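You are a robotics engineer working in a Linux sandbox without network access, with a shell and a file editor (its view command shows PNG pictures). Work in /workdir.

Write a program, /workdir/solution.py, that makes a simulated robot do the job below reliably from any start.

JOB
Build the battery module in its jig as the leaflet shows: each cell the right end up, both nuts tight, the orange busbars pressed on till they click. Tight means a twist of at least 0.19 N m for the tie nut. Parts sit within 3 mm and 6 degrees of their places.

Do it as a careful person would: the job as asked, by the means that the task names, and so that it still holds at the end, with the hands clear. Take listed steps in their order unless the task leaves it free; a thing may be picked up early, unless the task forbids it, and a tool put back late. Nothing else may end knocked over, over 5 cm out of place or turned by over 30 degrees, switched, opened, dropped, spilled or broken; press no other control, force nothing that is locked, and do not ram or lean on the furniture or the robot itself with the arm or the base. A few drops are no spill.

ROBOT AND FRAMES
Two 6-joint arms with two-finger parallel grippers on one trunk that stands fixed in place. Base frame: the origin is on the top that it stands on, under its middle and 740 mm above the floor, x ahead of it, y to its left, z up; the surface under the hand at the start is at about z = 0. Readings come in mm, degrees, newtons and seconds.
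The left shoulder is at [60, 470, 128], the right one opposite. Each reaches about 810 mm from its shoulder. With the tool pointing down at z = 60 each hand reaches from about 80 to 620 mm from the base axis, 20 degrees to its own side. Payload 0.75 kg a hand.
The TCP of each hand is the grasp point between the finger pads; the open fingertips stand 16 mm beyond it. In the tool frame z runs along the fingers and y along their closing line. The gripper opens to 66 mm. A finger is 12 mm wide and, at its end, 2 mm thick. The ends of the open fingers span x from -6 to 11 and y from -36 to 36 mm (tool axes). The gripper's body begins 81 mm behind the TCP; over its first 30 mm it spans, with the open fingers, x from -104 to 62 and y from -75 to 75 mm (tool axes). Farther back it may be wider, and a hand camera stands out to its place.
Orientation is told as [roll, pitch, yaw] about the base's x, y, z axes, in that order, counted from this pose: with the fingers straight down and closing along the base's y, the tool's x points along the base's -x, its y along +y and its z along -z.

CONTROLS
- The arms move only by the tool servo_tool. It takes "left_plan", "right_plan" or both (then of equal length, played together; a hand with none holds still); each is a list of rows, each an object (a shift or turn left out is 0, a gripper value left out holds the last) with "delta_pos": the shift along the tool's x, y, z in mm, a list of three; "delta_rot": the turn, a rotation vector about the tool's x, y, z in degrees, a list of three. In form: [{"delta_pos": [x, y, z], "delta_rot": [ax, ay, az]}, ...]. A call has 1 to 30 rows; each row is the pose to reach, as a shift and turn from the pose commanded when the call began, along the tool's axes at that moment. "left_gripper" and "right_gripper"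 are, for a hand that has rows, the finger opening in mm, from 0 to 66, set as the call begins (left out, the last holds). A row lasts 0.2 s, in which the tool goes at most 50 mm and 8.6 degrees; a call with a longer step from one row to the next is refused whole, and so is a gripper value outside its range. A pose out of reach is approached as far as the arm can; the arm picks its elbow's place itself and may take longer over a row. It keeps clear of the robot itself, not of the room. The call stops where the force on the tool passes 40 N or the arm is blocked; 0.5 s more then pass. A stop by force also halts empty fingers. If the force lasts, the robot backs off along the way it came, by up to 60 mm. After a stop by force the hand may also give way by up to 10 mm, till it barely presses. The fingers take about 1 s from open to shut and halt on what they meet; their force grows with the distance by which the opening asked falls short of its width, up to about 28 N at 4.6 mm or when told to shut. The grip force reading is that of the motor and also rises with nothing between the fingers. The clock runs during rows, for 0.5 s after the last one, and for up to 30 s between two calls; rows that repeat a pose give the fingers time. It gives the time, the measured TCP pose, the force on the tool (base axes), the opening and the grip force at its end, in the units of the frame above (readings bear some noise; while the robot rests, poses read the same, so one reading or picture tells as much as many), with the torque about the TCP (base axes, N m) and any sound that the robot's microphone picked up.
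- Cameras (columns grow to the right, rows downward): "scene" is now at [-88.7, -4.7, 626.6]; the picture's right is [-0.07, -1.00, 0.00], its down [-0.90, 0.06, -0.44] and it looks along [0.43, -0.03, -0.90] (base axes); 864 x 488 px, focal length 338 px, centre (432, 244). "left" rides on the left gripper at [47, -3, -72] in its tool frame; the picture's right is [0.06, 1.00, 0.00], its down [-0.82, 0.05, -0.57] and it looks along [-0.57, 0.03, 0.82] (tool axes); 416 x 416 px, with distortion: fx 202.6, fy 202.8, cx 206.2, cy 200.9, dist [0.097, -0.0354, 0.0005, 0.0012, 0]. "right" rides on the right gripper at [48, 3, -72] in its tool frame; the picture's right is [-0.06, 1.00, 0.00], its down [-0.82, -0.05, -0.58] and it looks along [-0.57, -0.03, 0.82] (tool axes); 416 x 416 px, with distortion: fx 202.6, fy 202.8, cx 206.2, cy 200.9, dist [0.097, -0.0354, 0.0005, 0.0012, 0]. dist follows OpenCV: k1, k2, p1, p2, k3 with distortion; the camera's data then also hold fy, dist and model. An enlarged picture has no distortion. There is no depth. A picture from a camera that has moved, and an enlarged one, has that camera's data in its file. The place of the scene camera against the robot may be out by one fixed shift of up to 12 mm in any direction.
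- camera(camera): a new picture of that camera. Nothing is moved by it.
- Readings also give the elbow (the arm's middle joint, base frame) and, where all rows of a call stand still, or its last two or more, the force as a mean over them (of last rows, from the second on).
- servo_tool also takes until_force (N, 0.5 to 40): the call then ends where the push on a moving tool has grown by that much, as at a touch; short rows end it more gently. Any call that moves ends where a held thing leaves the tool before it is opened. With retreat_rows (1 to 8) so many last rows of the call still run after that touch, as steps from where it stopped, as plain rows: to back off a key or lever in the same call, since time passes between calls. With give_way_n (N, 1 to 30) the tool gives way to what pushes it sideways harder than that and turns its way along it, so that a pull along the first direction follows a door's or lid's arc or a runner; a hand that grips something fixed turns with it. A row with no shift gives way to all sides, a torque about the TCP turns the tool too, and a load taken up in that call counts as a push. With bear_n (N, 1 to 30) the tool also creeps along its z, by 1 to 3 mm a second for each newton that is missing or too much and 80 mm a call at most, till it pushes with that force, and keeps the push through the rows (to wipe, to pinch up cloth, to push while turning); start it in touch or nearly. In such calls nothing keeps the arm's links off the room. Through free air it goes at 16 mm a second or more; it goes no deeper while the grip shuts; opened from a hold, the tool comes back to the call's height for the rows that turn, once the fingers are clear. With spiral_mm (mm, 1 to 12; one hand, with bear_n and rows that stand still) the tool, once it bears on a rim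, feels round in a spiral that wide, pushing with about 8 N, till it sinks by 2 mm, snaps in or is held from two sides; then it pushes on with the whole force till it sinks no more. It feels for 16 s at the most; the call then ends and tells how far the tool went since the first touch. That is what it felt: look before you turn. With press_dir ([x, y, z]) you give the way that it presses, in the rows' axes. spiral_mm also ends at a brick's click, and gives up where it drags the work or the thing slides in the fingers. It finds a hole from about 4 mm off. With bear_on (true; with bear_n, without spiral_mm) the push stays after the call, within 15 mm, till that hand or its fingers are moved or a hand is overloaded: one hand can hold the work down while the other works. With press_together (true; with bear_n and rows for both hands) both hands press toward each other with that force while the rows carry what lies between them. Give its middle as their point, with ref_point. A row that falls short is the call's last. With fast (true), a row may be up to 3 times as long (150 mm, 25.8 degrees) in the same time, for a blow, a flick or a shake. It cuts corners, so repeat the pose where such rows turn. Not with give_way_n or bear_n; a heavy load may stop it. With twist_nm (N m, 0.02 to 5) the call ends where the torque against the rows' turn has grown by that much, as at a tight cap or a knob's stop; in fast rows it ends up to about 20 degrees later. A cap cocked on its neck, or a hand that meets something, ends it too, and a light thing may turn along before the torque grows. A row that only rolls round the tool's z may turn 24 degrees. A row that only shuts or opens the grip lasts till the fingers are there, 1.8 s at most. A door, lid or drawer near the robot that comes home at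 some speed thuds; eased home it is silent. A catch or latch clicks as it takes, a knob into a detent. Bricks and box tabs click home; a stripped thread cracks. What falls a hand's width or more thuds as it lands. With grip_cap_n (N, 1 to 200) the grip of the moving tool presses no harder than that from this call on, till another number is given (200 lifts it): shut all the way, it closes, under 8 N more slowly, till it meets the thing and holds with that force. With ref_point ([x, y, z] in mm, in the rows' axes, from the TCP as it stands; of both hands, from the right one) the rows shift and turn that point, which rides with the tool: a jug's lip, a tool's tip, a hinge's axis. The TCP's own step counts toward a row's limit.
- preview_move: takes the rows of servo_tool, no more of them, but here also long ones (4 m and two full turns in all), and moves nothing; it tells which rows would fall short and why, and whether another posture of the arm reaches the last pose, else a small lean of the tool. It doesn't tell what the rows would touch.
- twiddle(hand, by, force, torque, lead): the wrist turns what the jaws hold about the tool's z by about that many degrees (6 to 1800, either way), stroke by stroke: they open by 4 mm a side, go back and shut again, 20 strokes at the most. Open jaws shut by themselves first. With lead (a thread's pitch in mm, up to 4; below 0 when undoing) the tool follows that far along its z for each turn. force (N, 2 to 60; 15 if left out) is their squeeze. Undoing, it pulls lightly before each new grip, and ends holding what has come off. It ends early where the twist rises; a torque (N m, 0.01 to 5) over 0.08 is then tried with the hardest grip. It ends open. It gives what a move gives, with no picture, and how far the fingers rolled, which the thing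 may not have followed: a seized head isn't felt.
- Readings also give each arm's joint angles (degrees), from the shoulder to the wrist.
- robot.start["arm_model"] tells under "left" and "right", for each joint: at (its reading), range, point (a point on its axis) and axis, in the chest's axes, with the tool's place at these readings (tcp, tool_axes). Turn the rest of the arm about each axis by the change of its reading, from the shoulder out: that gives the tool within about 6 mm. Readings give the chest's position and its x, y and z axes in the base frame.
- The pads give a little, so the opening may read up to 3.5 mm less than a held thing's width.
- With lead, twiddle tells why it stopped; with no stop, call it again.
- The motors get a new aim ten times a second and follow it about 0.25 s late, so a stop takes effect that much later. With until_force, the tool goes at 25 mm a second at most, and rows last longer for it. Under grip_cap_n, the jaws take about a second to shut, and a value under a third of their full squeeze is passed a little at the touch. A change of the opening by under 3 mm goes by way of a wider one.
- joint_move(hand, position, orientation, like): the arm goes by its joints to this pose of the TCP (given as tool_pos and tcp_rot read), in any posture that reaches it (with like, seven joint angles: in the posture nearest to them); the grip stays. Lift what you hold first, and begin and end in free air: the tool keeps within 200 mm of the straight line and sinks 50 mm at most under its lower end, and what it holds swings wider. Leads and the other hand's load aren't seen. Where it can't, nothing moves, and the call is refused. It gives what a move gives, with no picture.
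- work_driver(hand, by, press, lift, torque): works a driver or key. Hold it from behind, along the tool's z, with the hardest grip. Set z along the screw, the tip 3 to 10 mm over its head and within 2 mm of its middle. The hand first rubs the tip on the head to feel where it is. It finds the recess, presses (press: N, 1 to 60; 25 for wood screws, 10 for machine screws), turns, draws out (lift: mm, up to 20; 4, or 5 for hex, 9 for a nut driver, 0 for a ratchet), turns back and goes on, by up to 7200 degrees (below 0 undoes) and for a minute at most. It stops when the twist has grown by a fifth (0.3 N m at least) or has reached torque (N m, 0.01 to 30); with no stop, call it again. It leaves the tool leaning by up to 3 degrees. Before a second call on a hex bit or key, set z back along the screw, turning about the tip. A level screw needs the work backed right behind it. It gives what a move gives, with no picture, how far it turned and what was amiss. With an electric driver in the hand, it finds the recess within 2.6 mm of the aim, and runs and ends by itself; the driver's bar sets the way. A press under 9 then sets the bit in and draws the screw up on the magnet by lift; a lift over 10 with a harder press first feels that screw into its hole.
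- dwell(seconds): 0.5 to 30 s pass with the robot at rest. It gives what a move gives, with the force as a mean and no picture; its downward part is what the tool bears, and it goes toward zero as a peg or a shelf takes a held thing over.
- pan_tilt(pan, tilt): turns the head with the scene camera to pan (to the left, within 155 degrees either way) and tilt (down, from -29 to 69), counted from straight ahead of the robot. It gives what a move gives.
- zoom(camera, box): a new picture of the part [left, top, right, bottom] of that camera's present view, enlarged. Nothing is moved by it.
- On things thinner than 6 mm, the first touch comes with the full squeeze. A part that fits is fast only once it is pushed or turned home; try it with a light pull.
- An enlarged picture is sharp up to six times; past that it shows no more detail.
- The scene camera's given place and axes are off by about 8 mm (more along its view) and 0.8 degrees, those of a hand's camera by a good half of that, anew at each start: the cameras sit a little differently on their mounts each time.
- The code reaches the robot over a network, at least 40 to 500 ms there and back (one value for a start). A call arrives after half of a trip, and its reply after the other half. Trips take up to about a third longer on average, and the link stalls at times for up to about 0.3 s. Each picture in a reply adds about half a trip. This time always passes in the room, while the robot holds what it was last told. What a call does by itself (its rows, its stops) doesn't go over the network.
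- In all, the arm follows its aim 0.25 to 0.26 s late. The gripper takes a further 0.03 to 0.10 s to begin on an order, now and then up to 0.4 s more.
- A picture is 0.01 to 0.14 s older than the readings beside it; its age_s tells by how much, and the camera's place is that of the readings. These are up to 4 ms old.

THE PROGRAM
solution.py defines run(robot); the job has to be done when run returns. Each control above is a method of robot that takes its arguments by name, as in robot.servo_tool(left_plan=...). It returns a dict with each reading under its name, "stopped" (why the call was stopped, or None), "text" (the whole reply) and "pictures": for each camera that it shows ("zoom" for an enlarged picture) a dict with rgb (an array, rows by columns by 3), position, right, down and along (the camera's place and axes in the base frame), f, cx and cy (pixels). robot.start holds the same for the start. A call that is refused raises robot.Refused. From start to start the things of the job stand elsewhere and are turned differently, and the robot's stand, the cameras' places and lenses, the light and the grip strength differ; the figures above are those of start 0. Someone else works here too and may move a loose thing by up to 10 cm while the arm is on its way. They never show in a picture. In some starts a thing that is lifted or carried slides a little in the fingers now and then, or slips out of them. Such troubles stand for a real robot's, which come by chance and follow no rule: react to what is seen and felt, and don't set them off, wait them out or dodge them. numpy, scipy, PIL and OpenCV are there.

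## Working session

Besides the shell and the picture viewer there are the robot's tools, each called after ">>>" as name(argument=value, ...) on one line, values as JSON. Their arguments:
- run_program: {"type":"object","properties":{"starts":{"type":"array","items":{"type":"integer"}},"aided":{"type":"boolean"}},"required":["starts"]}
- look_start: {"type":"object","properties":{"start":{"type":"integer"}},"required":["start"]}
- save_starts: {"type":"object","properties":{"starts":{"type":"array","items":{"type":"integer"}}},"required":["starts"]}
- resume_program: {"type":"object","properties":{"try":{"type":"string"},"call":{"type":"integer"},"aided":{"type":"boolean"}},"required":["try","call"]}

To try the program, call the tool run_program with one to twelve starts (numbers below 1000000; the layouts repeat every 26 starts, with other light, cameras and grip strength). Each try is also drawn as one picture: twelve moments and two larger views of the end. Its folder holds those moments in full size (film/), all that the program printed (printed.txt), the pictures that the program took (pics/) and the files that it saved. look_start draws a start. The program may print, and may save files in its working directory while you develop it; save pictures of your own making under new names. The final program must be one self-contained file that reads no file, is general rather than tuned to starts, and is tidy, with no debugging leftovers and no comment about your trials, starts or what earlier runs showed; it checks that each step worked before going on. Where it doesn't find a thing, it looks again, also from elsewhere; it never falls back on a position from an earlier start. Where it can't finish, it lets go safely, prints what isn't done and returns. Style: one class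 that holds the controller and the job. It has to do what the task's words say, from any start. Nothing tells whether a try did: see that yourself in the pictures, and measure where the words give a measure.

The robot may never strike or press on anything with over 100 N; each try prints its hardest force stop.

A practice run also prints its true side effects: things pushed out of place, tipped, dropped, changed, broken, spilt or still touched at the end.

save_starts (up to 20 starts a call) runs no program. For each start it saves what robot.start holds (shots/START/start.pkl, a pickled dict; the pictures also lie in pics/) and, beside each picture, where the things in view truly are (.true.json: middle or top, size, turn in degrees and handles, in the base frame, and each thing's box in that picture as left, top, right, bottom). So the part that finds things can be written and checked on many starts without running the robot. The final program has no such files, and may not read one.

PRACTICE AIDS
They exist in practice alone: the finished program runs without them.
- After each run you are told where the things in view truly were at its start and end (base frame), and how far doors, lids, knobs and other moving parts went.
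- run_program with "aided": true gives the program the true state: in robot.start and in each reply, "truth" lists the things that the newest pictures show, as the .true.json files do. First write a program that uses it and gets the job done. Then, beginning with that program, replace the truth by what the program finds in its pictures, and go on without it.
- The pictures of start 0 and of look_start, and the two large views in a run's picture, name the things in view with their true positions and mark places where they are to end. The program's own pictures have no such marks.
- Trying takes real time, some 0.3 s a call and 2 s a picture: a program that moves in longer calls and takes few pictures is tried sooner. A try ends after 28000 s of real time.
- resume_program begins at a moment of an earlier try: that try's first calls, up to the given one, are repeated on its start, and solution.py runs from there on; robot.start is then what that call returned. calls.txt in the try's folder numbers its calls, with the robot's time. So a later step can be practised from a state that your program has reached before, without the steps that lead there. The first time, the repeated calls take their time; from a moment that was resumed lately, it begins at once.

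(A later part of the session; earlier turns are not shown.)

>>> run_program(starts=[25,300,301,302,303,304,305,306,307,308,309,310])

```text
start 25: the program ran to its end; ended at 1168 s after 631 calls; force stops 0; side effects: none; picture: runs/059_start25/film.png
truly, at the start (base frame, mm): lower cell holder middle [32.0, -239.0, 47.0], turned 108.0 degrees; cooling plate middle [-18.0, 193.0, 21.0], turned 132.0 degrees; upper cell holder middle [201.0, -329.0, 7.0], turned -98.0 degrees; module cell middle [286.0, 235.0, 39.0], turned -89.0 degrees; module cell middle [239.0, 277.0, 39.0], turned -42.0 degrees; module cell middle [241.0, 189.0, 39.0], turned 5.0 degrees; module cell middle [331.0, 280.0, 39.0], turned 52.0 degrees; module cell middle [334.0, 148.0, 39.0], turned 99.0 degrees; module cell middle [242.0, 145.0, 39.0], turned 146.0 degrees; module cell middle [288.0, 147.0, 39.0], turned -167.0 degrees; module cell middle [240.0, 233.0, 39.0], turned -120.0 degrees; module cell middle [287.0, 191.0, 39.0], turned -73.0 degrees; module cell middle [332.0, 236.0, 39.0], turned -26.0 degrees; module cell middle [285.0, 278.0, 39.0], turned 21.0 degrees; module cell middle [333.0, 192.0, 39.0], turned 68.0 degrees; insulated busbar middle [323.0, 42.0, 17.0], turned -95.0 degrees
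truly, at the end (base frame, mm): lower cell holder middle [172.0, -40.0, 57.0], turned -90.0 degrees; cooling plate middle [59.0, 106.0, 12.0], turned 176.0 degrees; upper cell holder middle [201.0, -329.0, 7.0], turned -98.0 degrees; module cell middle [190.0, -28.0, 49.0], turned -177.0 degrees; module cell middle [154.0, 24.0, 49.0], turned 70.0 degrees; module cell middle [190.0, -106.0, 49.0], turned 15.0 degrees; module cell middle [190.0, -1.0, 49.0], turned -37.0 degrees; module cell middle [190.0, -80.0, 49.0], turned 10.0 degrees; module cell middle [154.0, -80.0, 49.0], turned 55.0 degrees; module cell middle [154.0, -106.0, 49.0], turned 103.0 degrees; module cell middle [154.0, -54.0, 49.0], turned -70.0 degrees; module cell middle [154.0, -28.0, 49.0], turned -163.0 degrees; module cell middle [190.0, 24.0, 49.0], turned -121.0 degrees; module cell middle [154.0, -2.0, 49.0], turned 71.0 degrees; module cell middle [191.0, -54.0, 49.0], turned -22.0 degrees; insulated busbar middle [323.0, 42.0, 17.0], turned -95.0 degrees
Trouble with the cooling plate: it has slipped out of the hand.
Trouble with the cooling plate: it is not where it was seen.
Trouble with the cooling plate: none was found standing.
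Trouble with the cooling plate: none was found standing.
Trouble with the cooling plate: none was found standing.
Trouble with the cooling plate: none was found standing.
Trouble with the cooling plate: none was found standing.
Trouble with the cooling plate: none was found standing.
Trouble with the cooling plate: none was found standing.
Trouble with the cooling plate: none was found standing.
Not done: the cooling plate, the upper holder, a tie nut, a tie nut, a busbar, a busbar, a busbar

start 300: the program ran to its end; ended at 1249 s after 809 calls; force stops 0; side effects: none; picture: runs/059_start300/film.png
truly, at the start (base frame, mm): lower cell holder middle [207.0, -179.0, 47.0], turned -55.0 degrees; cooling plate middle [264.0, 519.0, 21.0], turned -36.0 degrees; upper cell holder middle [365.0, -248.0, 7.0], turned -89.0 degrees; module cell middle [325.0, 346.0, 39.0], turned -93.0 degrees; module cell middle [282.0, 392.0, 39.0], turned -46.0 degrees; module cell middle [277.0, 304.0, 39.0], turned 1.0 degrees; module cell middle [373.0, 388.0, 39.0], turned 48.0 degrees; module cell middle [367.0, 256.0, 39.0], turned 95.0 degrees; module cell middle [275.0, 260.0, 39.0], turned 142.0 degrees; module cell middle [321.0, 258.0, 39.0], turned -171.0 degrees; module cell middle [279.0, 348.0, 39.0], turned -124.0 degrees; module cell middle [323.0, 302.0, 39.0], turned -77.0 degrees; module cell middle [371.0, 344.0, 39.0], turned -30.0 degrees; module cell middle [327.0, 390.0, 39.0], turned 17.0 degrees; module cell middle [369.0, 300.0, 39.0], turned 64.0 degrees; insulated busbar middle [438.0, 138.0, 17.0], turned -91.0 degrees
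truly, at the end (base frame, mm): lower cell holder middle [272.0, 60.0, 57.0], turned -90.0 degrees; cooling plate middle [273.0, 59.0, 53.0], turned 90.0 degrees; upper cell holder middle [272.0, 60.0, 82.0], turned -90.0 degrees; module cell middle [291.0, 73.0, 49.0], turned -21.0 degrees; module cell middle [291.0, 125.0, 49.0], turned 84.0 degrees; module cell middle [291.0, 99.0, 49.0], turned 37.0 degrees; module cell middle [291.0, 21.0, 49.0], turned 6.0 degrees; module cell middle [255.0, 21.0, 49.0], turned -168.0 degrees; module cell middle [255.0, -5.0, 49.0], turned 103.0 degrees; module cell middle [255.0, 73.0, 49.0], turned 153.0 degrees; module cell middle [255.0, 125.0, 49.0], turned -120.0 degrees; module cell middle [255.0, 99.0, 49.0], turned 147.0 degrees; module cell middle [255.0, 47.0, 49.0], turned -24.0 degrees; insulated busbar middle [272.0, 112.0, 97.0], turned -90.0 degrees; insulated busbar middle [272.0, 60.0, 97.0], turned -90.0 degrees; insulated busbar middle [272.0, 8.0, 97.0], turned -90.0 degrees
Trouble with a tie nut: it is not where it was seen.
The module is built.

start 301: the program ran to its end; ended at 1402 s after 819 calls; force stops 0; side effects: none; picture: runs/059_start301/film.png
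truly, at the start (base frame, mm): lower cell holder middle [112.0, -114.0, 47.0], turned -84.0 degrees; cooling plate middle [501.0, 278.0, 21.0], turned -58.0 degrees; upper cell holder middle [262.0, -355.0, 7.0], turned -71.0 degrees; module cell middle [300.0, 285.0, 39.0], turned -67.0 degrees; module cell middle [241.0, 308.0, 39.0], turned -20.0 degrees; module cell middle [275.0, 227.0, 39.0], turned 27.0 degrees; module cell middle [326.0, 344.0, 39.0], turned 74.0 degrees; module cell middle [377.0, 222.0, 39.0], turned 121.0 degrees; module cell middle [292.0, 186.0, 39.0], turned 168.0 degrees; module cell middle [334.0, 204.0, 39.0], turned -145.0 degrees; module cell middle [258.0, 268.0, 39.0], turned -98.0 degrees; module cell middle [317.0, 245.0, 39.0], turned -51.0 degrees; module cell middle [343.0, 303.0, 39.0], turned -4.0 degrees; module cell middle [283.0, 326.0, 39.0], turned 43.0 degrees; module cell middle [360.0, 263.0, 39.0], turned 90.0 degrees; insulated busbar middle [421.0, 56.0, 17.0], turned -88.0 degrees
truly, at the end (base frame, mm): lower cell holder middle [272.0, -40.0, 57.0], turned -90.0 degrees; cooling plate middle [272.0, -41.0, 53.0], turned -90.0 degrees; upper cell holder middle [272.0, -40.0, 82.0], turned -90.0 degrees; module cell middle [290.0, -27.0, 49.0], turned 5.0 degrees; module cell middle [254.0, 25.0, 49.0], turned 91.0 degrees; module cell middle [290.0, -106.0, 49.0], turned 58.0 degrees; module cell middle [290.0, -2.0, 49.0], turned 145.0 degrees; module cell middle [290.0, -80.0, 49.0], turned 31.0 degrees; module cell middle [253.0, -79.0, 49.0], turned 78.0 degrees; module cell middle [253.0, -105.0, 49.0], turned 125.0 degrees; module cell middle [254.0, -53.0, 49.0], turned 12.0 degrees; module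 cell middle [254.0, -27.0, 49.0], turned -147.0 degrees; module cell middle [290.0, 25.0, 49.0], turned 8.0 degrees; module cell middle [254.0, -1.0, 49.0], turned -167.0 degrees; module cell middle [290.0, -53.0, 49.0], turned -1.0 degrees; insulated busbar middle [272.0, 12.0, 97.0], turned -90.0 degrees
Trouble with a tie nut: it is not where it was seen.
The module is built.

start 302: the program ran to its end; ended at 1523 s after 942 calls; force stops 0; side effects: none; picture: runs/059_start302/film.png
truly, at the start (base frame, mm): lower cell holder middle [74.0, -242.0, 47.0], turned -68.0 degrees; cooling plate middle [333.0, 253.0, 21.0], turned -109.0 degrees; upper cell holder middle [243.0, -332.0, 7.0], turned -96.0 degrees; module cell middle [169.0, 279.0, 39.0], turned -72.0 degrees; module cell middle [112.0, 306.0, 39.0], turned -25.0 degrees; module cell middle [139.0, 223.0, 39.0], turned 22.0 degrees; module cell middle [199.0, 335.0, 39.0], turned 69.0 degrees; module cell middle [240.0, 209.0, 39.0], turned 116.0 degrees; module cell middle [153.0, 181.0, 39.0], turned 163.0 degrees; module cell middle [197.0, 195.0, 39.0], turned -150.0 degrees; module cell middle [125.0, 264.0, 39.0], turned -103.0 degrees; module cell middle [183.0, 237.0, 39.0], turned -56.0 degrees; module cell middle [213.0, 293.0, 39.0], turned -9.0 degrees; module cell middle [156.0, 321.0, 39.0], turned 38.0 degrees; module cell middle [227.0, 251.0, 39.0], turned 85.0 degrees; insulated busbar middle [344.0, 42.0, 17.0], turned -81.0 degrees
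truly, at the end (base frame, mm): lower cell holder middle [222.0, -40.0, 57.0], turned -90.0 degrees; cooling plate middle [222.0, -41.0, 53.0], turned -90.0 degrees; upper cell holder middle [222.0, -40.0, 82.0], turned -91.0 degrees; module cell middle [240.0, -105.0, 49.0], turned 129.0 degrees; module cell middle [241.0, -1.0, 49.0], turned -119.0 degrees; module cell middle [240.0, -79.0, 49.0], turned 6.0 degrees; module cell middle [204.0, -79.0, 49.0], turned 54.0 degrees; module cell middle [204.0, -105.0, 49.0], turned 100.0 degrees; module cell middle [204.0, -27.0, 49.0], turned 74.0 degrees; module cell middle [205.0, 25.0, 49.0], turned 100.0 degrees; module cell middle [204.0, 0.0, 49.0], turned -131.0 degrees; module cell middle [204.0, -53.0, 49.0], turned -105.0 degrees; insulated busbar middle [223.0, 12.0, 97.0], turned -90.0 degrees; insulated busbar middle [222.0, -40.0, 97.0], turned -91.0 degrees; insulated busbar middle [222.0, -92.0, 97.0], turned -91.0 degrees; tie nut middle [221.0, -146.0, 97.0], turned -20.0 degrees
The module is built.

start 303: the program ran to its end; ended at 1317 s after 815 calls; force stops 0; side effects: none; picture: runs/059_start303/film.png
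truly, at the start (base frame, mm): lower cell holder middle [129.0, -249.0, 47.0], turned -116.0 degrees; cooling plate middle [431.0, 331.0, 21.0], turned -105.0 degrees; upper cell holder middle [325.0, -330.0, 7.0], turned -93.0 degrees; module cell middle [277.0, 303.0, 39.0], turned -92.0 degrees; module cell middle [233.0, 349.0, 39.0], turned -45.0 degrees; module cell middle [229.0, 261.0, 39.0], turned 2.0 degrees; module cell middle [325.0, 345.0, 39.0], turned 49.0 degrees; module cell middle [320.0, 213.0, 39.0], turned 96.0 degrees; module cell middle [228.0, 217.0, 39.0], turned 143.0 degrees; module cell middle [274.0, 215.0, 39.0], turned -170.0 degrees; module cell middle [231.0, 305.0, 39.0], turned -123.0 degrees; module cell middle [275.0, 259.0, 39.0], turned -76.0 degrees; module cell middle [323.0, 301.0, 39.0], turned -29.0 degrees; module cell middle [279.0, 347.0, 39.0], turned 18.0 degrees; module cell middle [321.0, 257.0, 39.0], turned 65.0 degrees; insulated busbar middle [442.0, 135.0, 17.0], turned -93.0 degrees
truly, at the end (base frame, mm): lower cell holder middle [272.0, 10.0, 57.0], turned -90.0 degrees; cooling plate middle [272.0, 9.0, 53.0], turned -90.0 degrees; upper cell holder middle [272.0, 10.0, 82.0], turned -90.0 degrees; module cell middle [254.0, 75.0, 49.0], turned 57.0 degrees; module cell middle [290.0, 75.0, 49.0], turned 169.0 degrees; module cell middle [254.0, -3.0, 49.0], turned 112.0 degrees; module cell middle [290.0, 49.0, 49.0], turned -143.0 degrees; module cell middle [290.0, -29.0, 49.0], turned 9.0 degrees; module cell middle [254.0, -29.0, 49.0], turned 13.0 degrees; module cell middle [254.0, -55.0, 49.0], turned 100.0 degrees; module cell middle [290.0, -3.0, 49.0], turned -13.0 degrees; module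 cell middle [254.0, 23.0, 49.0], turned -26.0 degrees; module cell middle [290.0, 23.0, 49.0], turned 2.0 degrees; module cell middle [254.0, 49.0, 49.0], turned 167.0 degrees; module cell middle [290.0, -55.0, 49.0], turned -46.0 degrees; insulated busbar middle [272.0, -42.0, 97.0], turned -90.0 degrees
Trouble with a minus-up cell: it was set down and needs a new look.
The module is built.

start 304: the program ran to its end; ended at 1915 s after 922 calls; force stops 0; side effects: none; picture: runs/059_start304/film.png
truly, at the start (base frame, mm): lower cell holder middle [135.0, -127.0, 47.0], turned -80.0 degrees; cooling plate middle [352.0, 464.0, 21.0], turned 137.0 degrees; upper cell holder middle [285.0, -271.0, 7.0], turned -84.0 degrees; module cell middle [145.0, 296.0, 39.0], turned -61.0 degrees; module cell middle [83.0, 313.0, 39.0], turned -14.0 degrees; module cell middle [125.0, 236.0, 39.0], turned 33.0 degrees; module cell middle [164.0, 357.0, 39.0], turned 80.0 degrees; module cell middle [227.0, 241.0, 39.0], turned 127.0 degrees; module cell middle [147.0, 197.0, 39.0], turned 174.0 degrees; module cell middle [187.0, 219.0, 39.0], turned -139.0 degrees; module cell middle [104.0, 274.0, 39.0], turned -92.0 degrees; module cell middle [166.0, 258.0, 39.0], turned -45.0 degrees; module cell middle [185.0, 319.0, 39.0], turned 2.0 degrees; module cell middle [123.0, 335.0, 39.0], turned 49.0 degrees; module cell middle [206.0, 280.0, 39.0], turned 96.0 degrees; insulated busbar middle [375.0, 238.0, 17.0], turned -81.0 degrees
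truly, at the end (base frame, mm): lower cell holder middle [272.0, 60.0, 57.0], turned -90.0 degrees; cooling plate middle [272.0, 59.0, 53.0], turned -90.0 degrees; upper cell holder middle [272.0, 60.0, 82.0], turned -90.0 degrees; module cell middle [290.0, 99.0, 49.0], turned -85.0 degrees; module cell middle [290.0, 20.0, 49.0], turned -123.0 degrees; module cell middle [254.0, 20.0, 49.0], turned 25.0 degrees; module cell middle [254.0, -6.0, 49.0], turned -11.0 degrees; module cell middle [254.0, 73.0, 49.0], turned 86.0 degrees; module cell middle [254.0, 124.0, 49.0], turned -169.0 degrees; module cell middle [254.0, 98.0, 49.0], turned -102.0 degrees; module cell middle [254.0, 47.0, 49.0], turned -136.0 degrees; insulated busbar middle [272.0, 8.0, 97.0], turned -90.0 degrees; insulated busbar middle [272.0, 112.0, 97.0], turned -90.0 degrees; insulated busbar middle [272.0, 60.0, 97.0], turned -90.0 degrees; tie nut middle [272.0, -46.0, 97.0], turned -67.0 degrees; tie nut middle [272.0, 166.0, 97.0], turned -149.0 degrees
Trouble with a tie nut: it is not where it was seen.
The module is built.

start 305: the program ran to its end; ended at 1312 s after 803 calls; force stops 0; side effects: none; picture: runs/059_start305/film.png
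truly, at the start (base frame, mm): lower cell holder middle [132.0, -241.0, 47.0], turned 139.0 degrees; cooling plate middle [312.0, 398.0, 21.0], turned 1.0 degrees; upper cell holder middle [349.0, -281.0, 7.0], turned -85.0 degrees; module cell middle [204.0, 256.0, 39.0], turned -124.0 degrees; module cell middle [190.0, 318.0, 39.0], turned -77.0 degrees; module cell middle [141.0, 245.0, 39.0], turned -30.0 degrees; module cell middle [266.0, 267.0, 39.0], turned 17.0 degrees; module cell middle [193.0, 157.0, 39.0], turned 64.0 degrees; module cell middle [117.0, 208.0, 39.0], turned 111.0 degrees; module cell middle [155.0, 183.0, 39.0], turned 158.0 degrees; module cell middle [166.0, 281.0, 39.0], turned -155.0 degrees; module cell middle [179.0, 219.0, 39.0], turned -108.0 degrees; module cell middle [242.0, 230.0, 39.0], turned -61.0 degrees; module cell middle [228.0, 292.0, 39.0], turned -14.0 degrees; module cell middle [218.0, 194.0, 39.0], turned 33.0 degrees; insulated busbar middle [410.0, 164.0, 17.0], turned -78.0 degrees
truly, at the end (base frame, mm): lower cell holder middle [272.0, 10.0, 57.0], turned -90.0 degrees; cooling plate middle [272.0, 9.0, 53.0], turned 90.0 degrees; upper cell holder middle [273.0, 10.0, 82.0], turned -90.0 degrees; module cell middle [290.0, 23.0, 49.0], turned 48.0 degrees; module cell middle [291.0, 74.0, 49.0], turned 93.0 degrees; module cell middle [255.0, -4.0, 49.0], turned -153.0 degrees; module cell middle [255.0, -30.0, 49.0], turned 94.0 degrees; module cell middle [254.0, 74.0, 49.0], turned -99.0 degrees; module cell middle [291.0, 49.0, 49.0], turned -25.0 degrees; module cell middle [254.0, 22.0, 49.0], turned 21.0 degrees; module cell middle [291.0, -30.0, 49.0], turned 10.0 degrees; module cell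 middle [255.0, 48.0, 49.0], turned 99.0 degrees; module cell middle [255.0, -56.0, 49.0], turned -57.0 degrees; insulated busbar middle [273.0, -42.0, 97.0], turned -90.0 degrees; insulated busbar middle [272.0, 62.0, 97.0], turned -90.0 degrees; insulated busbar middle [273.0, 10.0, 97.0], turned 90.0 degrees
The module is built.

start 306: the program ran to its end; ended at 1472 s after 856 calls; force stops 0; side effects: none; picture: runs/059_start306/film.png
truly, at the start (base frame, mm): lower cell holder middle [170.0, -170.0, 47.0], turned 35.0 degrees; cooling plate middle [363.0, 528.0, 21.0], turned -29.0 degrees; upper cell holder middle [361.0, -224.0, 7.0], turned -88.0 degrees; module cell middle [281.0, 348.0, 39.0], turned -62.0 degrees; module cell middle [220.0, 365.0, 39.0], turned -15.0 degrees; module cell middle [261.0, 287.0, 39.0], turned 32.0 degrees; module cell middle [301.0, 408.0, 39.0], turned 79.0 degrees; module cell middle [363.0, 292.0, 39.0], turned 126.0 degrees; module cell middle [282.0, 249.0, 39.0], turned 173.0 degrees; module cell middle [322.0, 270.0, 39.0], turned -140.0 degrees; module cell middle [240.0, 326.0, 39.0], turned -93.0 degrees; module cell middle [302.0, 309.0, 39.0], turned -46.0 degrees; module cell middle [322.0, 369.0, 39.0], turned 1.0 degrees; module cell middle [260.0, 387.0, 39.0], turned 48.0 degrees; module cell middle [342.0, 331.0, 39.0], turned 95.0 degrees; insulated busbar middle [426.0, 139.0, 17.0], turned -97.0 degrees
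truly, at the end (base frame, mm): lower cell holder middle [272.0, 60.0, 57.0], turned -90.0 degrees; cooling plate middle [272.0, 59.0, 53.0], turned 90.0 degrees; upper cell holder middle [272.0, 60.0, 82.0], turned -90.0 degrees; module cell middle [291.0, 72.0, 49.0], turned 29.0 degrees; module cell middle [254.0, 125.0, 49.0], turned 155.0 degrees; module cell middle [290.0, -6.0, 49.0], turned -160.0 degrees; module cell middle [291.0, 98.0, 49.0], turned -151.0 degrees; module cell middle [291.0, 20.0, 49.0], turned 36.0 degrees; module cell middle [254.0, 21.0, 49.0], turned 42.0 degrees; module cell middle [254.0, -5.0, 49.0], turned 110.0 degrees; module cell middle [254.0, 47.0, 49.0], turned 58.0 degrees; module cell middle [254.0, 73.0, 49.0], turned 44.0 degrees; module cell middle [290.0, 124.0, 49.0], turned 131.0 degrees; module cell middle [254.0, 98.0, 49.0], turned -164.0 degrees; module cell middle [291.0, 47.0, 49.0], turned -57.0 degrees; insulated busbar middle [272.0, 8.0, 97.0], turned -90.0 degrees
The module is built.

start 307: the program ran to its end; ended at 1380 s after 841 calls; force stops 0; side effects: none; picture: runs/059_start307/film.png
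truly, at the start (base frame, mm): lower cell holder middle [119.0, -167.0, 47.0], turned -70.0 degrees; cooling plate middle [72.0, 258.0, 21.0], turned 92.0 degrees; upper cell holder middle [271.0, -351.0, 7.0], turned -100.0 degrees; module cell middle [247.0, 252.0, 39.0], turned -96.0 degrees; module cell middle [206.0, 300.0, 39.0], turned -49.0 degrees; module cell middle [197.0, 212.0, 39.0], turned -2.0 degrees; module cell middle [298.0, 291.0, 39.0], turned 45.0 degrees; module cell middle [284.0, 159.0, 39.0], turned 92.0 degrees; module cell middle [193.0, 169.0, 39.0], turned 139.0 degrees; module cell middle [239.0, 164.0, 39.0], turned -174.0 degrees; module cell middle [202.0, 256.0, 39.0], turned -127.0 degrees; module cell middle [243.0, 208.0, 39.0], turned -80.0 degrees; module cell middle [293.0, 247.0, 39.0], turned -33.0 degrees; module cell middle [252.0, 295.0, 39.0], turned 14.0 degrees; module cell middle [289.0, 203.0, 39.0], turned 61.0 degrees; insulated busbar middle [336.0, 44.0, 17.0], turned -91.0 degrees
truly, at the end (base frame, mm): lower cell holder middle [222.0, -40.0, 57.0], turned -90.0 degrees; cooling plate middle [222.0, -40.0, 53.0], turned 90.0 degrees; upper cell holder middle [222.0, -40.0, 82.0], turned -90.0 degrees; module cell middle [204.0, 25.0, 49.0], turned -27.0 degrees; module cell middle [204.0, -53.0, 49.0], turned -129.0 degrees; module cell middle [204.0, -79.0, 49.0], turned 170.0 degrees; module cell middle [204.0, -105.0, 49.0], turned -165.0 degrees; module cell middle [204.0, -27.0, 49.0], turned -170.0 degrees; module cell middle [204.0, -1.0, 49.0], turned 124.0 degrees; insulated busbar middle [223.0, 12.0, 97.0], turned -90.0 degrees; insulated busbar middle [222.0, -40.0, 97.0], turned -90.0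 degrees; insulated busbar middle [222.0, -92.0, 97.0], turned -90.0 degrees; tie nut middle [222.0, -146.0, 97.0], turned 171.0 degrees; tie nut middle [222.0, 66.0, 97.0], turned -18.0 degrees; graded cell tray middle [245.0, 230.0, 12.0], turned -96.0 degrees; leaflet middle [558.0, -128.0, 133.0], turned -89.0 degrees
Trouble with the upper holder: it is not where it was seen.
The module is built.

start 308: the program ran to its end; ended at 1602 s after 1036 calls; force stops 0; side effects: none; picture: runs/059_start308/film.png
truly, at the start (base frame, mm): lower cell holder middle [81.0, -237.0, 47.0], turned 170.0 degrees; cooling plate middle [288.0, 477.0, 21.0], turned -75.0 degrees; upper cell holder middle [475.0, -377.0, 7.0], turned 168.0 degrees; module cell middle [258.0, 276.0, 39.0], turned -91.0 degrees; module cell middle [213.0, 321.0, 39.0], turned -44.0 degrees; module cell middle [211.0, 233.0, 39.0], turned 3.0 degrees; module cell middle [305.0, 319.0, 39.0], turned 50.0 degrees; module cell middle [302.0, 187.0, 39.0], turned 97.0 degrees; module cell middle [210.0, 189.0, 39.0], turned 144.0 degrees; module cell middle [256.0, 188.0, 39.0], turned -169.0 degrees; module cell middle [212.0, 277.0, 39.0], turned -122.0 degrees; module cell middle [257.0, 232.0, 39.0], turned -75.0 degrees; module cell middle [304.0, 275.0, 39.0], turned -28.0 degrees; module cell middle [259.0, 320.0, 39.0], turned 19.0 degrees; module cell middle [303.0, 231.0, 39.0], turned 66.0 degrees; insulated busbar middle [414.0, 107.0, 17.0], turned -87.0 degrees
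truly, at the end (base frame, mm): lower cell holder middle [272.0, 10.0, 57.0], turned -90.0 degrees; cooling plate middle [272.0, 9.0, 53.0], turned 90.0 degrees; upper cell holder middle [273.0, 10.0, 82.0], turned -90.0 degrees; module cell middle [254.0, 74.0, 49.0], turned -1.0 degrees; module cell middle [255.0, -3.0, 49.0], turned -169.0 degrees; module cell middle [291.0, 49.0, 49.0], turned -121.0 degrees; module cell middle [255.0, -30.0, 49.0], turned 106.0 degrees; module cell middle [255.0, -56.0, 49.0], turned -160.0 degrees; module cell middle [255.0, 23.0, 49.0], turned -43.0 degrees; module cell middle [291.0, 23.0, 49.0], turned -140.0 degrees; module cell middle [254.0, 48.0, 49.0], turned 169.0 degrees; module cell middle [291.0, -56.0, 49.0], turned -25.0 degrees; insulated busbar middle [272.0, 62.0, 97.0], turned -90.0 degrees; insulated busbar middle [273.0, 10.0, 97.0], turned -90.0 degrees; insulated busbar middle [273.0, -42.0, 97.0], turned -90.0 degrees; tie nut middle [272.0, 116.0, 97.0], turned -12.0 degrees
Trouble with the cooling plate: it sits badly in the hand.
Trouble with the cooling plate: it sits badly in the hand.
Trouble with the cooling plate: it sits badly in the hand.
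Trouble with the cooling plate: it sits badly in the hand.
Trouble with the cooling plate: it sits badly in the hand.
Trouble with the cooling plate: it sits badly in the hand.
Trouble with the cooling plate: it sits badly in the hand.
Trouble with the cooling plate: it sits badly in the hand.
Trouble with the cooling plate: it sits badly in the hand.
Trouble with a tie nut: it was set down and needs a new look.
The module is built.

start 309: the program ran to its end; ended at 1495 s after 914 calls; force stops 0; side effects: none; picture: runs/059_start309/film.png
truly, at the start (base frame, mm): lower cell holder middle [238.0, -288.0, 47.0], turned -59.0 degrees; cooling plate middle [467.0, 426.0, 21.0], turned 110.0 degrees; upper cell holder middle [379.0, -282.0, 7.0], turned 93.0 degrees; module cell middle [222.0, 289.0, 39.0], turned -63.0 degrees; module cell middle [161.0, 308.0, 39.0], turned -16.0 degrees; module cell middle [201.0, 229.0, 39.0], turned 31.0 degrees; module cell middle [243.0, 349.0, 39.0], turned 78.0 degrees; module cell middle [303.0, 232.0, 39.0], turned 125.0 degrees; module cell middle [221.0, 190.0, 39.0], turned 172.0 degrees; module cell middle [262.0, 211.0, 39.0], turned -141.0 degrees; module cell middle [181.0, 269.0, 39.0], turned -94.0 degrees; module cell middle [242.0, 250.0, 39.0], turned -47.0 degrees; module cell middle [263.0, 310.0, 39.0], turned 0.0 degrees; module cell middle [202.0, 329.0, 39.0], turned 47.0 degrees; module cell middle [283.0, 271.0, 39.0], turned 94.0 degrees; insulated busbar middle [406.0, 180.0, 17.0], turned -84.0 degrees
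truly, at the end (base frame, mm): lower cell holder middle [272.0, 10.0, 57.0], turned -90.0 degrees; cooling plate middle [272.0, 9.0, 53.0], turned 90.0 degrees; upper cell holder middle [272.0, 10.0, 82.0], turned 90.0 degrees; module cell middle [290.0, 23.0, 49.0], turned 47.0 degrees; module cell middle [291.0, 49.0, 49.0], turned -132.0 degrees; module cell middle [290.0, -29.0, 49.0], turned 35.0 degrees; module cell middle [254.0, -30.0, 49.0], turned 80.0 degrees; module cell middle [254.0, -56.0, 49.0], turned 129.0 degrees; module cell middle [254.0, 23.0, 49.0], turned 36.0 degrees; module cell middle [254.0, 75.0, 49.0], turned 149.0 degrees; module cell middle [255.0, 49.0, 49.0], turned -119.0 degrees; module cell middle [254.0, -4.0, 49.0], turned -57.0 degrees; insulated busbar middle [272.0, -42.0, 97.0], turned -90.0 degrees; insulated busbar middle [272.0, 62.0, 97.0], turned -90.0 degrees; insulated busbar middle [272.0, 10.0, 97.0], turned 90.0 degrees; tie nut middle [272.0, 116.0, 97.0], turned 76.0 degrees
Trouble with a tie nut: it is not in the hand.
Trouble with a tie nut: it was set down and needs a new look.
The module is built.

start 310: the program ran to its end; ended at 1775 s after 1080 calls; force stops 0; side effects: none; picture: runs/059_start310/film.png
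truly, at the start (base frame, mm): lower cell holder middle [251.0, -278.0, 47.0], turned -98.0 degrees; cooling plate middle [507.0, 377.0, 21.0], turned 89.0 degrees; upper cell holder middle [512.0, -328.0, 7.0], turned -177.0 degrees; module cell middle [196.0, 288.0, 39.0], turned -121.0 degrees; module cell middle [179.0, 350.0, 39.0], turned -74.0 degrees; module cell middle [134.0, 274.0, 39.0], turned -27.0 degrees; module cell middle [258.0, 303.0, 39.0], turned 20.0 degrees; module cell middle [191.0, 189.0, 39.0], turned 67.0 degrees; module cell middle [112.0, 236.0, 39.0], turned 114.0 degrees; module cell middle [151.0, 213.0, 39.0], turned 161.0 degrees; module cell middle [157.0, 312.0, 39.0], turned -152.0 degrees; module cell middle [174.0, 250.0, 39.0], turned -105.0 degrees; module cell middle [236.0, 265.0, 39.0], turned -58.0 degrees; module cell middle [219.0, 326.0, 39.0], turned -11.0 degrees; module cell middle [213.0, 227.0, 39.0], turned 36.0 degrees; insulated busbar middle [423.0, 137.0, 17.0], turned -84.0 degrees
truly, at the end (base frame, mm): lower cell holder middle [272.0, 10.0, 57.0], turned -90.0 degrees; cooling plate middle [271.0, 9.0, 53.0], turned 90.0 degrees; upper cell holder middle [272.0, 10.0, 82.0], turned -90.0 degrees; module cell middle [254.0, 75.0, 49.0], turned 50.0 degrees; module cell middle [253.0, -3.0, 49.0], turned 103.0 degrees; module cell middle [289.0, -3.0, 49.0], turned 125.0 degrees; module cell middle [254.0, -29.0, 49.0], turned 119.0 degrees; module cell middle [253.0, 23.0, 49.0], turned 27.0 degrees; module cell middle [289.0, -29.0, 49.0], turned 111.0 degrees; module cell middle [253.0, 49.0, 49.0], turned 168.0 degrees; module cell middle [253.0, -55.0, 49.0], turned 124.0 degrees; insulated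 busbar middle [272.0, -42.0, 97.0], turned -90.0 degrees; insulated busbar middle [272.0, 62.0, 97.0], turned -90.0 degrees; insulated busbar middle [272.0, 10.0, 97.0], turned -90.0 degrees; tie nut middle [272.0, -96.0, 97.0], turned -52.0 degrees; tie nut middle [272.0, 116.0, 97.0], turned 3.0 degrees
Trouble with a plus-up cell: it catches on its way in.
Trouble with a plus-up cell: it was set down and needs a new look.
Trouble with a tie nut: it is not where it was seen.
The module is built.
```

```bash
cd /workdir && cp solution.py old/final_059.py && ls runs/059_start25 runs/059_start25/film && grep -n "" runs/059_start25/calls.txt | sed -n '395,470p' | cut -c1-160
```

```text
runs/059_start25:
calls.txt
film
film.png
pics
printed.txt
solution.py

runs/059_start25/film:
00_0s.png
01_45s.png
02_88s.png
03_135s.png
04_192s.png
05_265s.png
06_412s.png
07_571s.png
08_751s.png
09_883s.png
10_1042s.png
11_1168s.png
395:395 619.3 s zoom
396:396 619.5 s zoom
397:397 619.7 s zoom
398:398 619.9 s zoom
399:399 620.2 s zoom
400:400 620.4 s zoom
401:401 620.6 s zoom
402:402 633.2 s servo_tool
403:403 635.9 s servo_tool
404:404 636.0 s zoom
405:405 636.3 s zoom
406:406 637.8 s servo_tool
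407:407 639.7 s servo_tool
408:408 644.6 s servo_tool
409:409 647.1 s servo_tool
410:410 647.2 s zoom
411:411 647.5 s zoom
412:412 647.7 s zoom
413:413 647.9 s zoom
414:414 648.2 s zoom
415:415 648.4 s zoom
416:416 648.6 s zoom
417:417 648.8 s zoom
418:418 649.1 s zoom
419:419 658.0 s servo_tool
420:420 661.9 s servo_tool
421:421 662.0 s zoom
422:422 666.2 s servo_tool
423:423 666.4 s zoom
424:424 670.5 s servo_tool
425:425 670.6 s zoom
426:426 676.1 s servo_tool
427:427 680.2 s servo_tool
428:428 684.9 s servo_tool
429:429 688.1 s servo_tool
430:430 688.3 s zoom
431:431 692.7 s servo_tool
432:432 692.8 s zoom
433:433 696.5 s servo_tool
434:434 696.6 s zoom
435:435 701.9 s servo_tool
436:436 705.1 s servo_tool
437:437 710.6 s zoom
438:438 710.8 s zoom
439:439 711.1 s zoom
440:440 711.3 s zoom
441:441 711.5 s zoom
442:442 711.7 s zoom
443:443 711.9 s zoom
444:444 712.1 s zoom
445:445 712.4 s zoom
446:446 720.7 s servo_tool
447:447 724.6 s servo_tool
448:448 724.8 s zoom
449:449 729.0 s servo_tool
450:450 729.1 s zoom
451:451 733.2 s servo_tool
452:452 733.4 s zoom
453:453 739.0 s servo_tool
454:454 743.0 s servo_tool
455:455 747.8 s servo_tool
456:456 751.0 s servo_tool
457:457 751.2 s zoom
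458:458 755.5 s servo_tool
459:459 755.7 s zoom
460:460 759.6 s servo_tool
461:461 759.7 s zoom
462:462 765.0 s servo_tool
463:463 768.3 s servo_tool
464:464 773.5 s zoom
465:465 773.8 s zoom
466:466 774.0 s zoom
467:467 774.2 s zoom
468:468 774.4 s zoom
469:469 774.6 s zoom
470:470 774.8 s zoom
```

View /workdir/runs/059_start25/film.png

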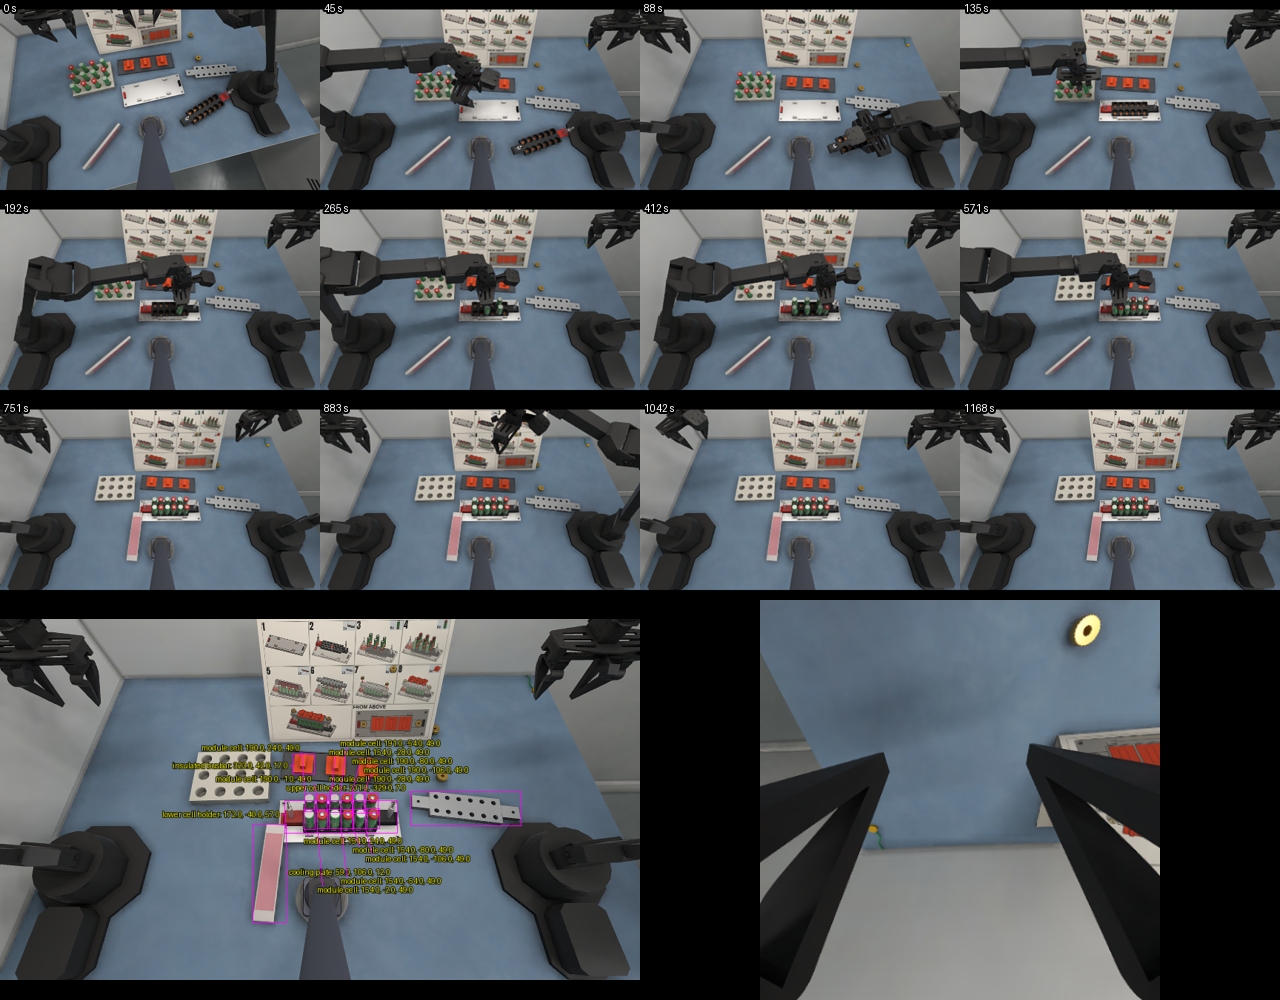

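```bash
cd /workdir && sed -n '372,394p' runs/059_start25/calls.txt | cut -c1-160; ls runs/059_start25/pics | wc -l; ls runs/059_start25/pics | tail -400 | head -5; ls runs/059_start25/pics | grep png | sed -n '100,140p' | tr '\n' ' '; cat devtail.py x2.py
```

```text
372 580.7 s zoom
373 582.3 s servo_tool
374 584.6 s servo_tool
375 584.7 s zoom
376 591.1 s servo_tool
377 592.6 s servo_tool
378 592.7 s zoom
379 594.5 s servo_tool
380 594.6 s zoom
381 596.0 s servo_tool
382 597.8 s servo_tool
383 599.1 s servo_tool
384 601.1 s servo_tool
385 603.4 s servo_tool
386 603.5 s zoom
387 608.7 s servo_tool
388 610.3 s servo_tool
389 612.1 s servo_tool
390 613.0 s joint_move
391 617.6 s servo_tool
392 618.7 s servo_tool
393 618.9 s zoom
394 619.1 s zoom
538
201_zoom.json
201_zoom.png
204_zoom.json
204_zoom.png
208_zoom.json
297_zoom.png 303_zoom.png 305_zoom.png 308_zoom.png 310_zoom.png 312_zoom.png 317_zoom.png 320_zoom.png 322_zoom.png 329_zoom.png 331_zoom.png 335_zoom.png 338_zoom.png 340_zoom.png 345_zoom.png 349_zoom.png 351_zoom.png 361_zoom.png 363_zoom.png 366_zoom.png 369_zoom.png 371_zoom.png 376_zoom.png 379_zoom.png 381_zoom.png 386_zoom.png 388_zoom.png 392_zoom.png 394_zoom.png 396_zoom.png 401_zoom.png 404_zoom.png 407_zoom.png 413_zoom.png 415_zoom.png 418_zoom.png 421_zoom.png 423_zoom.png 430_zoom.png 437_zoom.png 438_zoom.png 

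# ================= development wrapper (not part of the final program)
import pickle, os, time
np.set_printoptions(precision=2, suppress=True, linewidth=170)
class Tally:
    def __init__(s, robot): s.r = robot; s.truth = None; s.n = 0; s.start = robot.start; s.Refused = robot.Refused; s.texts = open('replies.txt', 'w')
    def __getattr__(s, name):
        f = getattr(s.r, name)
        def g(**k):
            s.n += 1; r = f(**k)
            if 'truth' in r: s.truth = r['truth']['things'] if isinstance(r['truth'], dict) else r['truth']
            if name not in ('zoom', 'camera'):
                extra = [l for l in r['text'].split('\n') if not l.startswith(('left_', 'right_', 'chest', 'head pan', 't:', 'left joints allow', 'right joints allow'))]
                if extra or r['stopped']: s.texts.write(f"{s.n} {name} {r['stopped']} {extra}\n"); s.texts.flush()
            return r
        return g
class Dev(Assembler):
    def __init__(s, robot):
        s.moves = []; s.views = []; s.log = open('log.txt', 'w'); s.cur = None; s.t0 = time.time(); os.makedirs('v', exist_ok=True)
        super().__init__(Tally(robot))
    def say(s, *a): print(f'[{s.robot.n}]', *a, file=s.log, flush=True)
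    def note(s, *a): s.say('**', *a)
    def note_find(s, kind, grade, T, gs): s.say('found', kind, round(grade, 2), T[:3, 3], round(heading(T[:3, 0])))
    def picture(s, camera, points=None):
        s.flush(); view = super().picture(camera, points)
        s.cur = dict(n=s.robot.n, im=None, view=view, marks=[], cam=camera.kind, matches=[], q={a.name: a.q.copy() for a in s.arms},
                     load={a.name: a.load.kind if a.load else None for a in s.arms}, opening={a.name: a.opening for a in s.arms}, camT=s.where(camera))
        return view
    def flush(s):
        c, s.cur = s.cur, None
        if c is None: return
        v = c.pop('view'); sc = 1.5 if c['cam'] != 'scene' else 1
        raw = np.clip(v.rgb[:, :, ::-1], 0, 255).astype(np.uint8)
        im = cv2.resize(raw, None, fx=sc, fy=sc, interpolation=cv2.INTER_CUBIC)
        for uv, col in c.pop('marks'):
            for u in uv:
                if np.all(np.abs(u) < 5000): cv2.circle(im, tuple(int(round(a)) for a in ((u + 0.5) * sc - 0.5) * 16), 12, col, -1, cv2.LINE_AA, 4)
        cv2.imwrite(f"v/{c['n']:04d}.jpg", im, [1, 85])
        c.update(f=v.f, centre=v.centre, told=v.told, im=cv2.imencode('.jpg', raw, [1, 96])[1]); s.views.append(c)
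    def note_match(s, view, body, samples, expected, fit, found):
        T = nudge(expected, fit.step); R = s.where(view.camera)[:3, :3]
        s.say(f'   {view.camera.kind[0]} sees {body.kind}{body.slot.start // 6} {"ok" if found else "NO"} n={len(samples[0])} share={fit.share:.2f} surp={fit.surprise:.1f} step={turned(R) @ fit.step}')
        if s.cur and s.cur['view'] is view:
            s.cur['marks'].append((project(view, apply(T, samples[0])), (0, 255, 255) if found else (255, 0, 255)))
            s.cur['matches'].append(dict(kind=body.kind, id=body.slot.start // 6, found=found, T=T, expected=expected, info=fit.information, pull=fit.pull, share=fit.share, samples=samples, parent=body.parent.kind if body.parent else None))
    def note_move(s, arm, start, goal, way, free):
        s.moves.append(dict(n=s.robot.n, arm=arm.name, start=start.copy(), goal=goal.copy(), q=arm.q.copy(), aim=arm.aim.copy(), way=way, free=free, load=arm.load.kind if arm.load else None,
                            force=np.r_[s.reply[arm.name + '_force'], s.reply[arm.name + '_moment']], lag=arm.lag.copy()))
        e = gap(forward(arm.chain, arm.q)[0], forward(arm.chain, goal)[0])
        s.say(f'{arm.name[0]} move {"" if free else "(contact) "}to {s.where(arm.tool)[:3, 3].round(1)} err={e} F={s.reply[arm.name + "_force"]} g={arm.opening} {s.reply["stopped"] or ""}')
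    def note_clues(s, kinds, spot, clues):
        pickle.dump(dict(kinds=kinds, spot=spot, truth=s.robot.truth, clues=[dict(im=cv2.imencode('.jpg', np.clip(c.view.rgb[:, :, ::-1], 0, 255).astype(np.uint8), [1, 97])[1], f=c.view.f, centre=c.view.centre, inward=c.inward) for c in clues]), open(f'clues_{s.robot.n}.pkl', 'wb'))
    def state(s): return {k: v for k, v in vars(s).items() if k not in ('robot', 'log', 'moves', 'views', 'cur', 't0', 'reply')}
    def checkpoint(s, name):
        s.say('CHECKPOINT', name, f't={s.reply["t"]} real={time.time() - s.t0:.0f}')
        lenses = [(c, c.lens) for c in [s.head] + [a.camera for a in s.arms]]
        for c, l in lenses: c.lens = Record(size=l.size, f=l.f, centre=l.centre)
        pickle.dump((s.robot.n, s.state(), {k: v for k, v in s.reply.items() if k != 'pictures'}), open(f'cp_{name}.pkl', 'wb'))
    def finish(s):
        s.flush(); pickle.dump(dict(moves=s.moves, views=s.views, chains={a.name: a.chain for a in s.arms}), open('dev.pkl', 'wb'))
        print(f'calls {s.robot.n} t={s.reply["t"]} real={time.time() - s.t0:.0f} cpu={time.process_time():.0f}')
def resumed(robot, path):
    s = Dev.__new__(Dev); n, state, s.reply = pickle.load(open(path, 'rb')); vars(s).update(state)
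    s.moves = []; s.views = []; s.log = open('log.txt', 'w'); s.cur = None; s.t0 = time.time(); os.makedirs('v', exist_ok=True)
    s.robot = Tally(robot); s.robot.n = n; vars(s).setdefault('searched', [])
    for a in s.arms: a.fingers.shape = finger_model(a.opening)
    for b in s.bodies:
        if b.kind in MODELS and b.kind != "stand": b.shape = MODELS[b.kind]
        vars(b).setdefault('fallen', False); vars(b).setdefault('end_on', False)
    return s
def run(robot):
    s = Dev(robot)
    try:
        s.build()
    finally:
        s.finish()
```

```bash
cd /workdir && cat mont.py | head -30; ls runs/059_start25/pics | grep png | sed -n '116,130p' | tr '\n' ' '; echo; ls runs/059_start308/pics | grep png | tr '\n' ' ' | cut -c1-2600
```

```text
import sys,cv2,numpy as np,glob
# usage: mont.py cols scale files...
cols=int(sys.argv[1]); sc=float(sys.argv[2]); fs=sys.argv[3:]
ims=[]
for f in fs:
    im=cv2.imread(f); im=cv2.resize(im,None,fx=sc,fy=sc,interpolation=cv2.INTER_AREA if sc<1 else cv2.INTER_CUBIC)
    cv2.putText(im,f.split('/')[-1][:-4],(3,13),0,0.45,(0,255,255),1); ims.append(im)
h=max(i.shape[0] for i in ims); w=max(i.shape[1] for i in ims)
rows=(len(ims)+cols-1)//cols
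m=np.zeros((rows*h,cols*w,3),np.uint8)
for k,i in enumerate(ims): m[k//cols*h:k//cols*h+i.shape[0],k%cols*w:k%cols*w+i.shape[1]]=i
cv2.imwrite('/workdir/pics/m.png',m)
351_zoom.png 361_zoom.png 363_zoom.png 366_zoom.png 369_zoom.png 371_zoom.png 376_zoom.png 379_zoom.png 381_zoom.png 386_zoom.png 388_zoom.png 392_zoom.png 394_zoom.png 396_zoom.png 401_zoom.png 
000_left.png 000_right.png 000_scene.png 002_scene.png 008_zoom.png 009_zoom.png 010_zoom.png 011_zoom.png 012_zoom.png 013_zoom.png 014_zoom.png 015_zoom.png 016_zoom.png 017_zoom.png 021_zoom.png 023_zoom.png 026_zoom.png 028_zoom.png 031_zoom.png 035_zoom.png 037_zoom.png 040_zoom.png 042_zoom.png 045_zoom.png 050_zoom.png 052_zoom.png 060_zoom.png 064_zoom.png 065_zoom.png 067_zoom.png 068_zoom.png 076_zoom.png 077_zoom.png 080_zoom.png 081_zoom.png 083_zoom.png 084_zoom.png 088_zoom.png 091_zoom.png 096_zoom.png 098_zoom.png 1003_zoom.png 1008_zoom.png 1014_zoom.png 1029_zoom.png 1034_zoom.png 1036_zoom.png 1041_zoom.png 1043_zoom.png 1045_zoom.png 104_zoom.png 1054_zoom.png 1056_zoom.png 1058_zoom.png 1062_zoom.png 1064_zoom.png 1068_zoom.png 106_zoom.png 1075_zoom.png 1078_zoom.png 1080_zoom.png 1085_zoom.png 1087_zoom.png 1089_zoom.png 1096_zoom.png 110_zoom.png 118_zoom.png 120_zoom.png 124_zoom.png 126_zoom.png 128_zoom.png 134_zoom.png 138_zoom.png 140_zoom.png 147_zoom.png 149_zoom.png 152_zoom.png 155_zoom.png 157_zoom.png 162_zoom.png 165_zoom.png 167_zoom.png 170_zoom.png 172_zoom.png 176_zoom.png 178_zoom.png 180_zoom.png 186_zoom.png 189_zoom.png 191_zoom.png 200_zoom.png 202_zoom.png 206_zoom.png 209_zoom.png 210_zoom.png 212_zoom.png 218_zoom.png 221_zoom.png 222_zoom.png 225_zoom.png 229_zoom.png 231_zoom.png 234_zoom.png 238_zoom.png 240_zoom.png 245_zoom.png 250_zoom.png 252_zoom.png 255_zoom.png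 257_zoom.png 260_zoom.png 262_zoom.png 265_zoom.png 271_zoom.png 274_zoom.png 276_zoom.png 279_zoom.png 281_zoom.png 284_zoom.png 286_zoom.png 288_zoom.png 293_zoom.png 296_zoom.png 298_zoom.png 303_zoom.png 305_zoom.png 309_zoom.png 312_zoom.png 314_zoom.png 319_zoom.png 323_zoom.png 325_zoom.png 330_zoom.png 332_zoom.png 335_zoom.png 339_zoom.png 341_zoom.png 345_zoom.png 348_zoom.png 350_zoom.png 355_zoom.png 357_zoom.png 360_zoom.png 363_zoom.png 365_zoom.png 370_zoom.png 373_zoom.png 376_zoom.png 379_zoom.png 381_zoom.png 384_zoom.png 388_zoom.png 390_zoom.png 396_zoom.png 399_zoom.png 401_zoom.png 406_zoom.png 408_zoom.png 411_zoom.png 414_zoom.png 416_zoom.png 420_zoom.png 421_zoom.png 426_zoom.png 432_zoom.png 433_zoom.png 434_zoom.png 435_zoom.png 436_zoom.png 437_zoom.png 438_zoom.png 439_zoom.png 440_zoom.png 443_zoom.png 445_zoom.png 449_zoom.png 451_zoom.png 455_zoom.png 461_zoom.png 462_zoom.png 463_zoom.png 464_zoom.png 465_zoom.png 466_zoom.png 467_zoom.png 468_zoom.png 469_zoom.png 473_zoom.png 475_zoom.png 479_zoom.png 480_zoom.png 484_zoom.png 490_zoom.png 491_zoom.png 492_zoom.png 493_zoom.png 494_zoom.png 495_zoom.png 4
```

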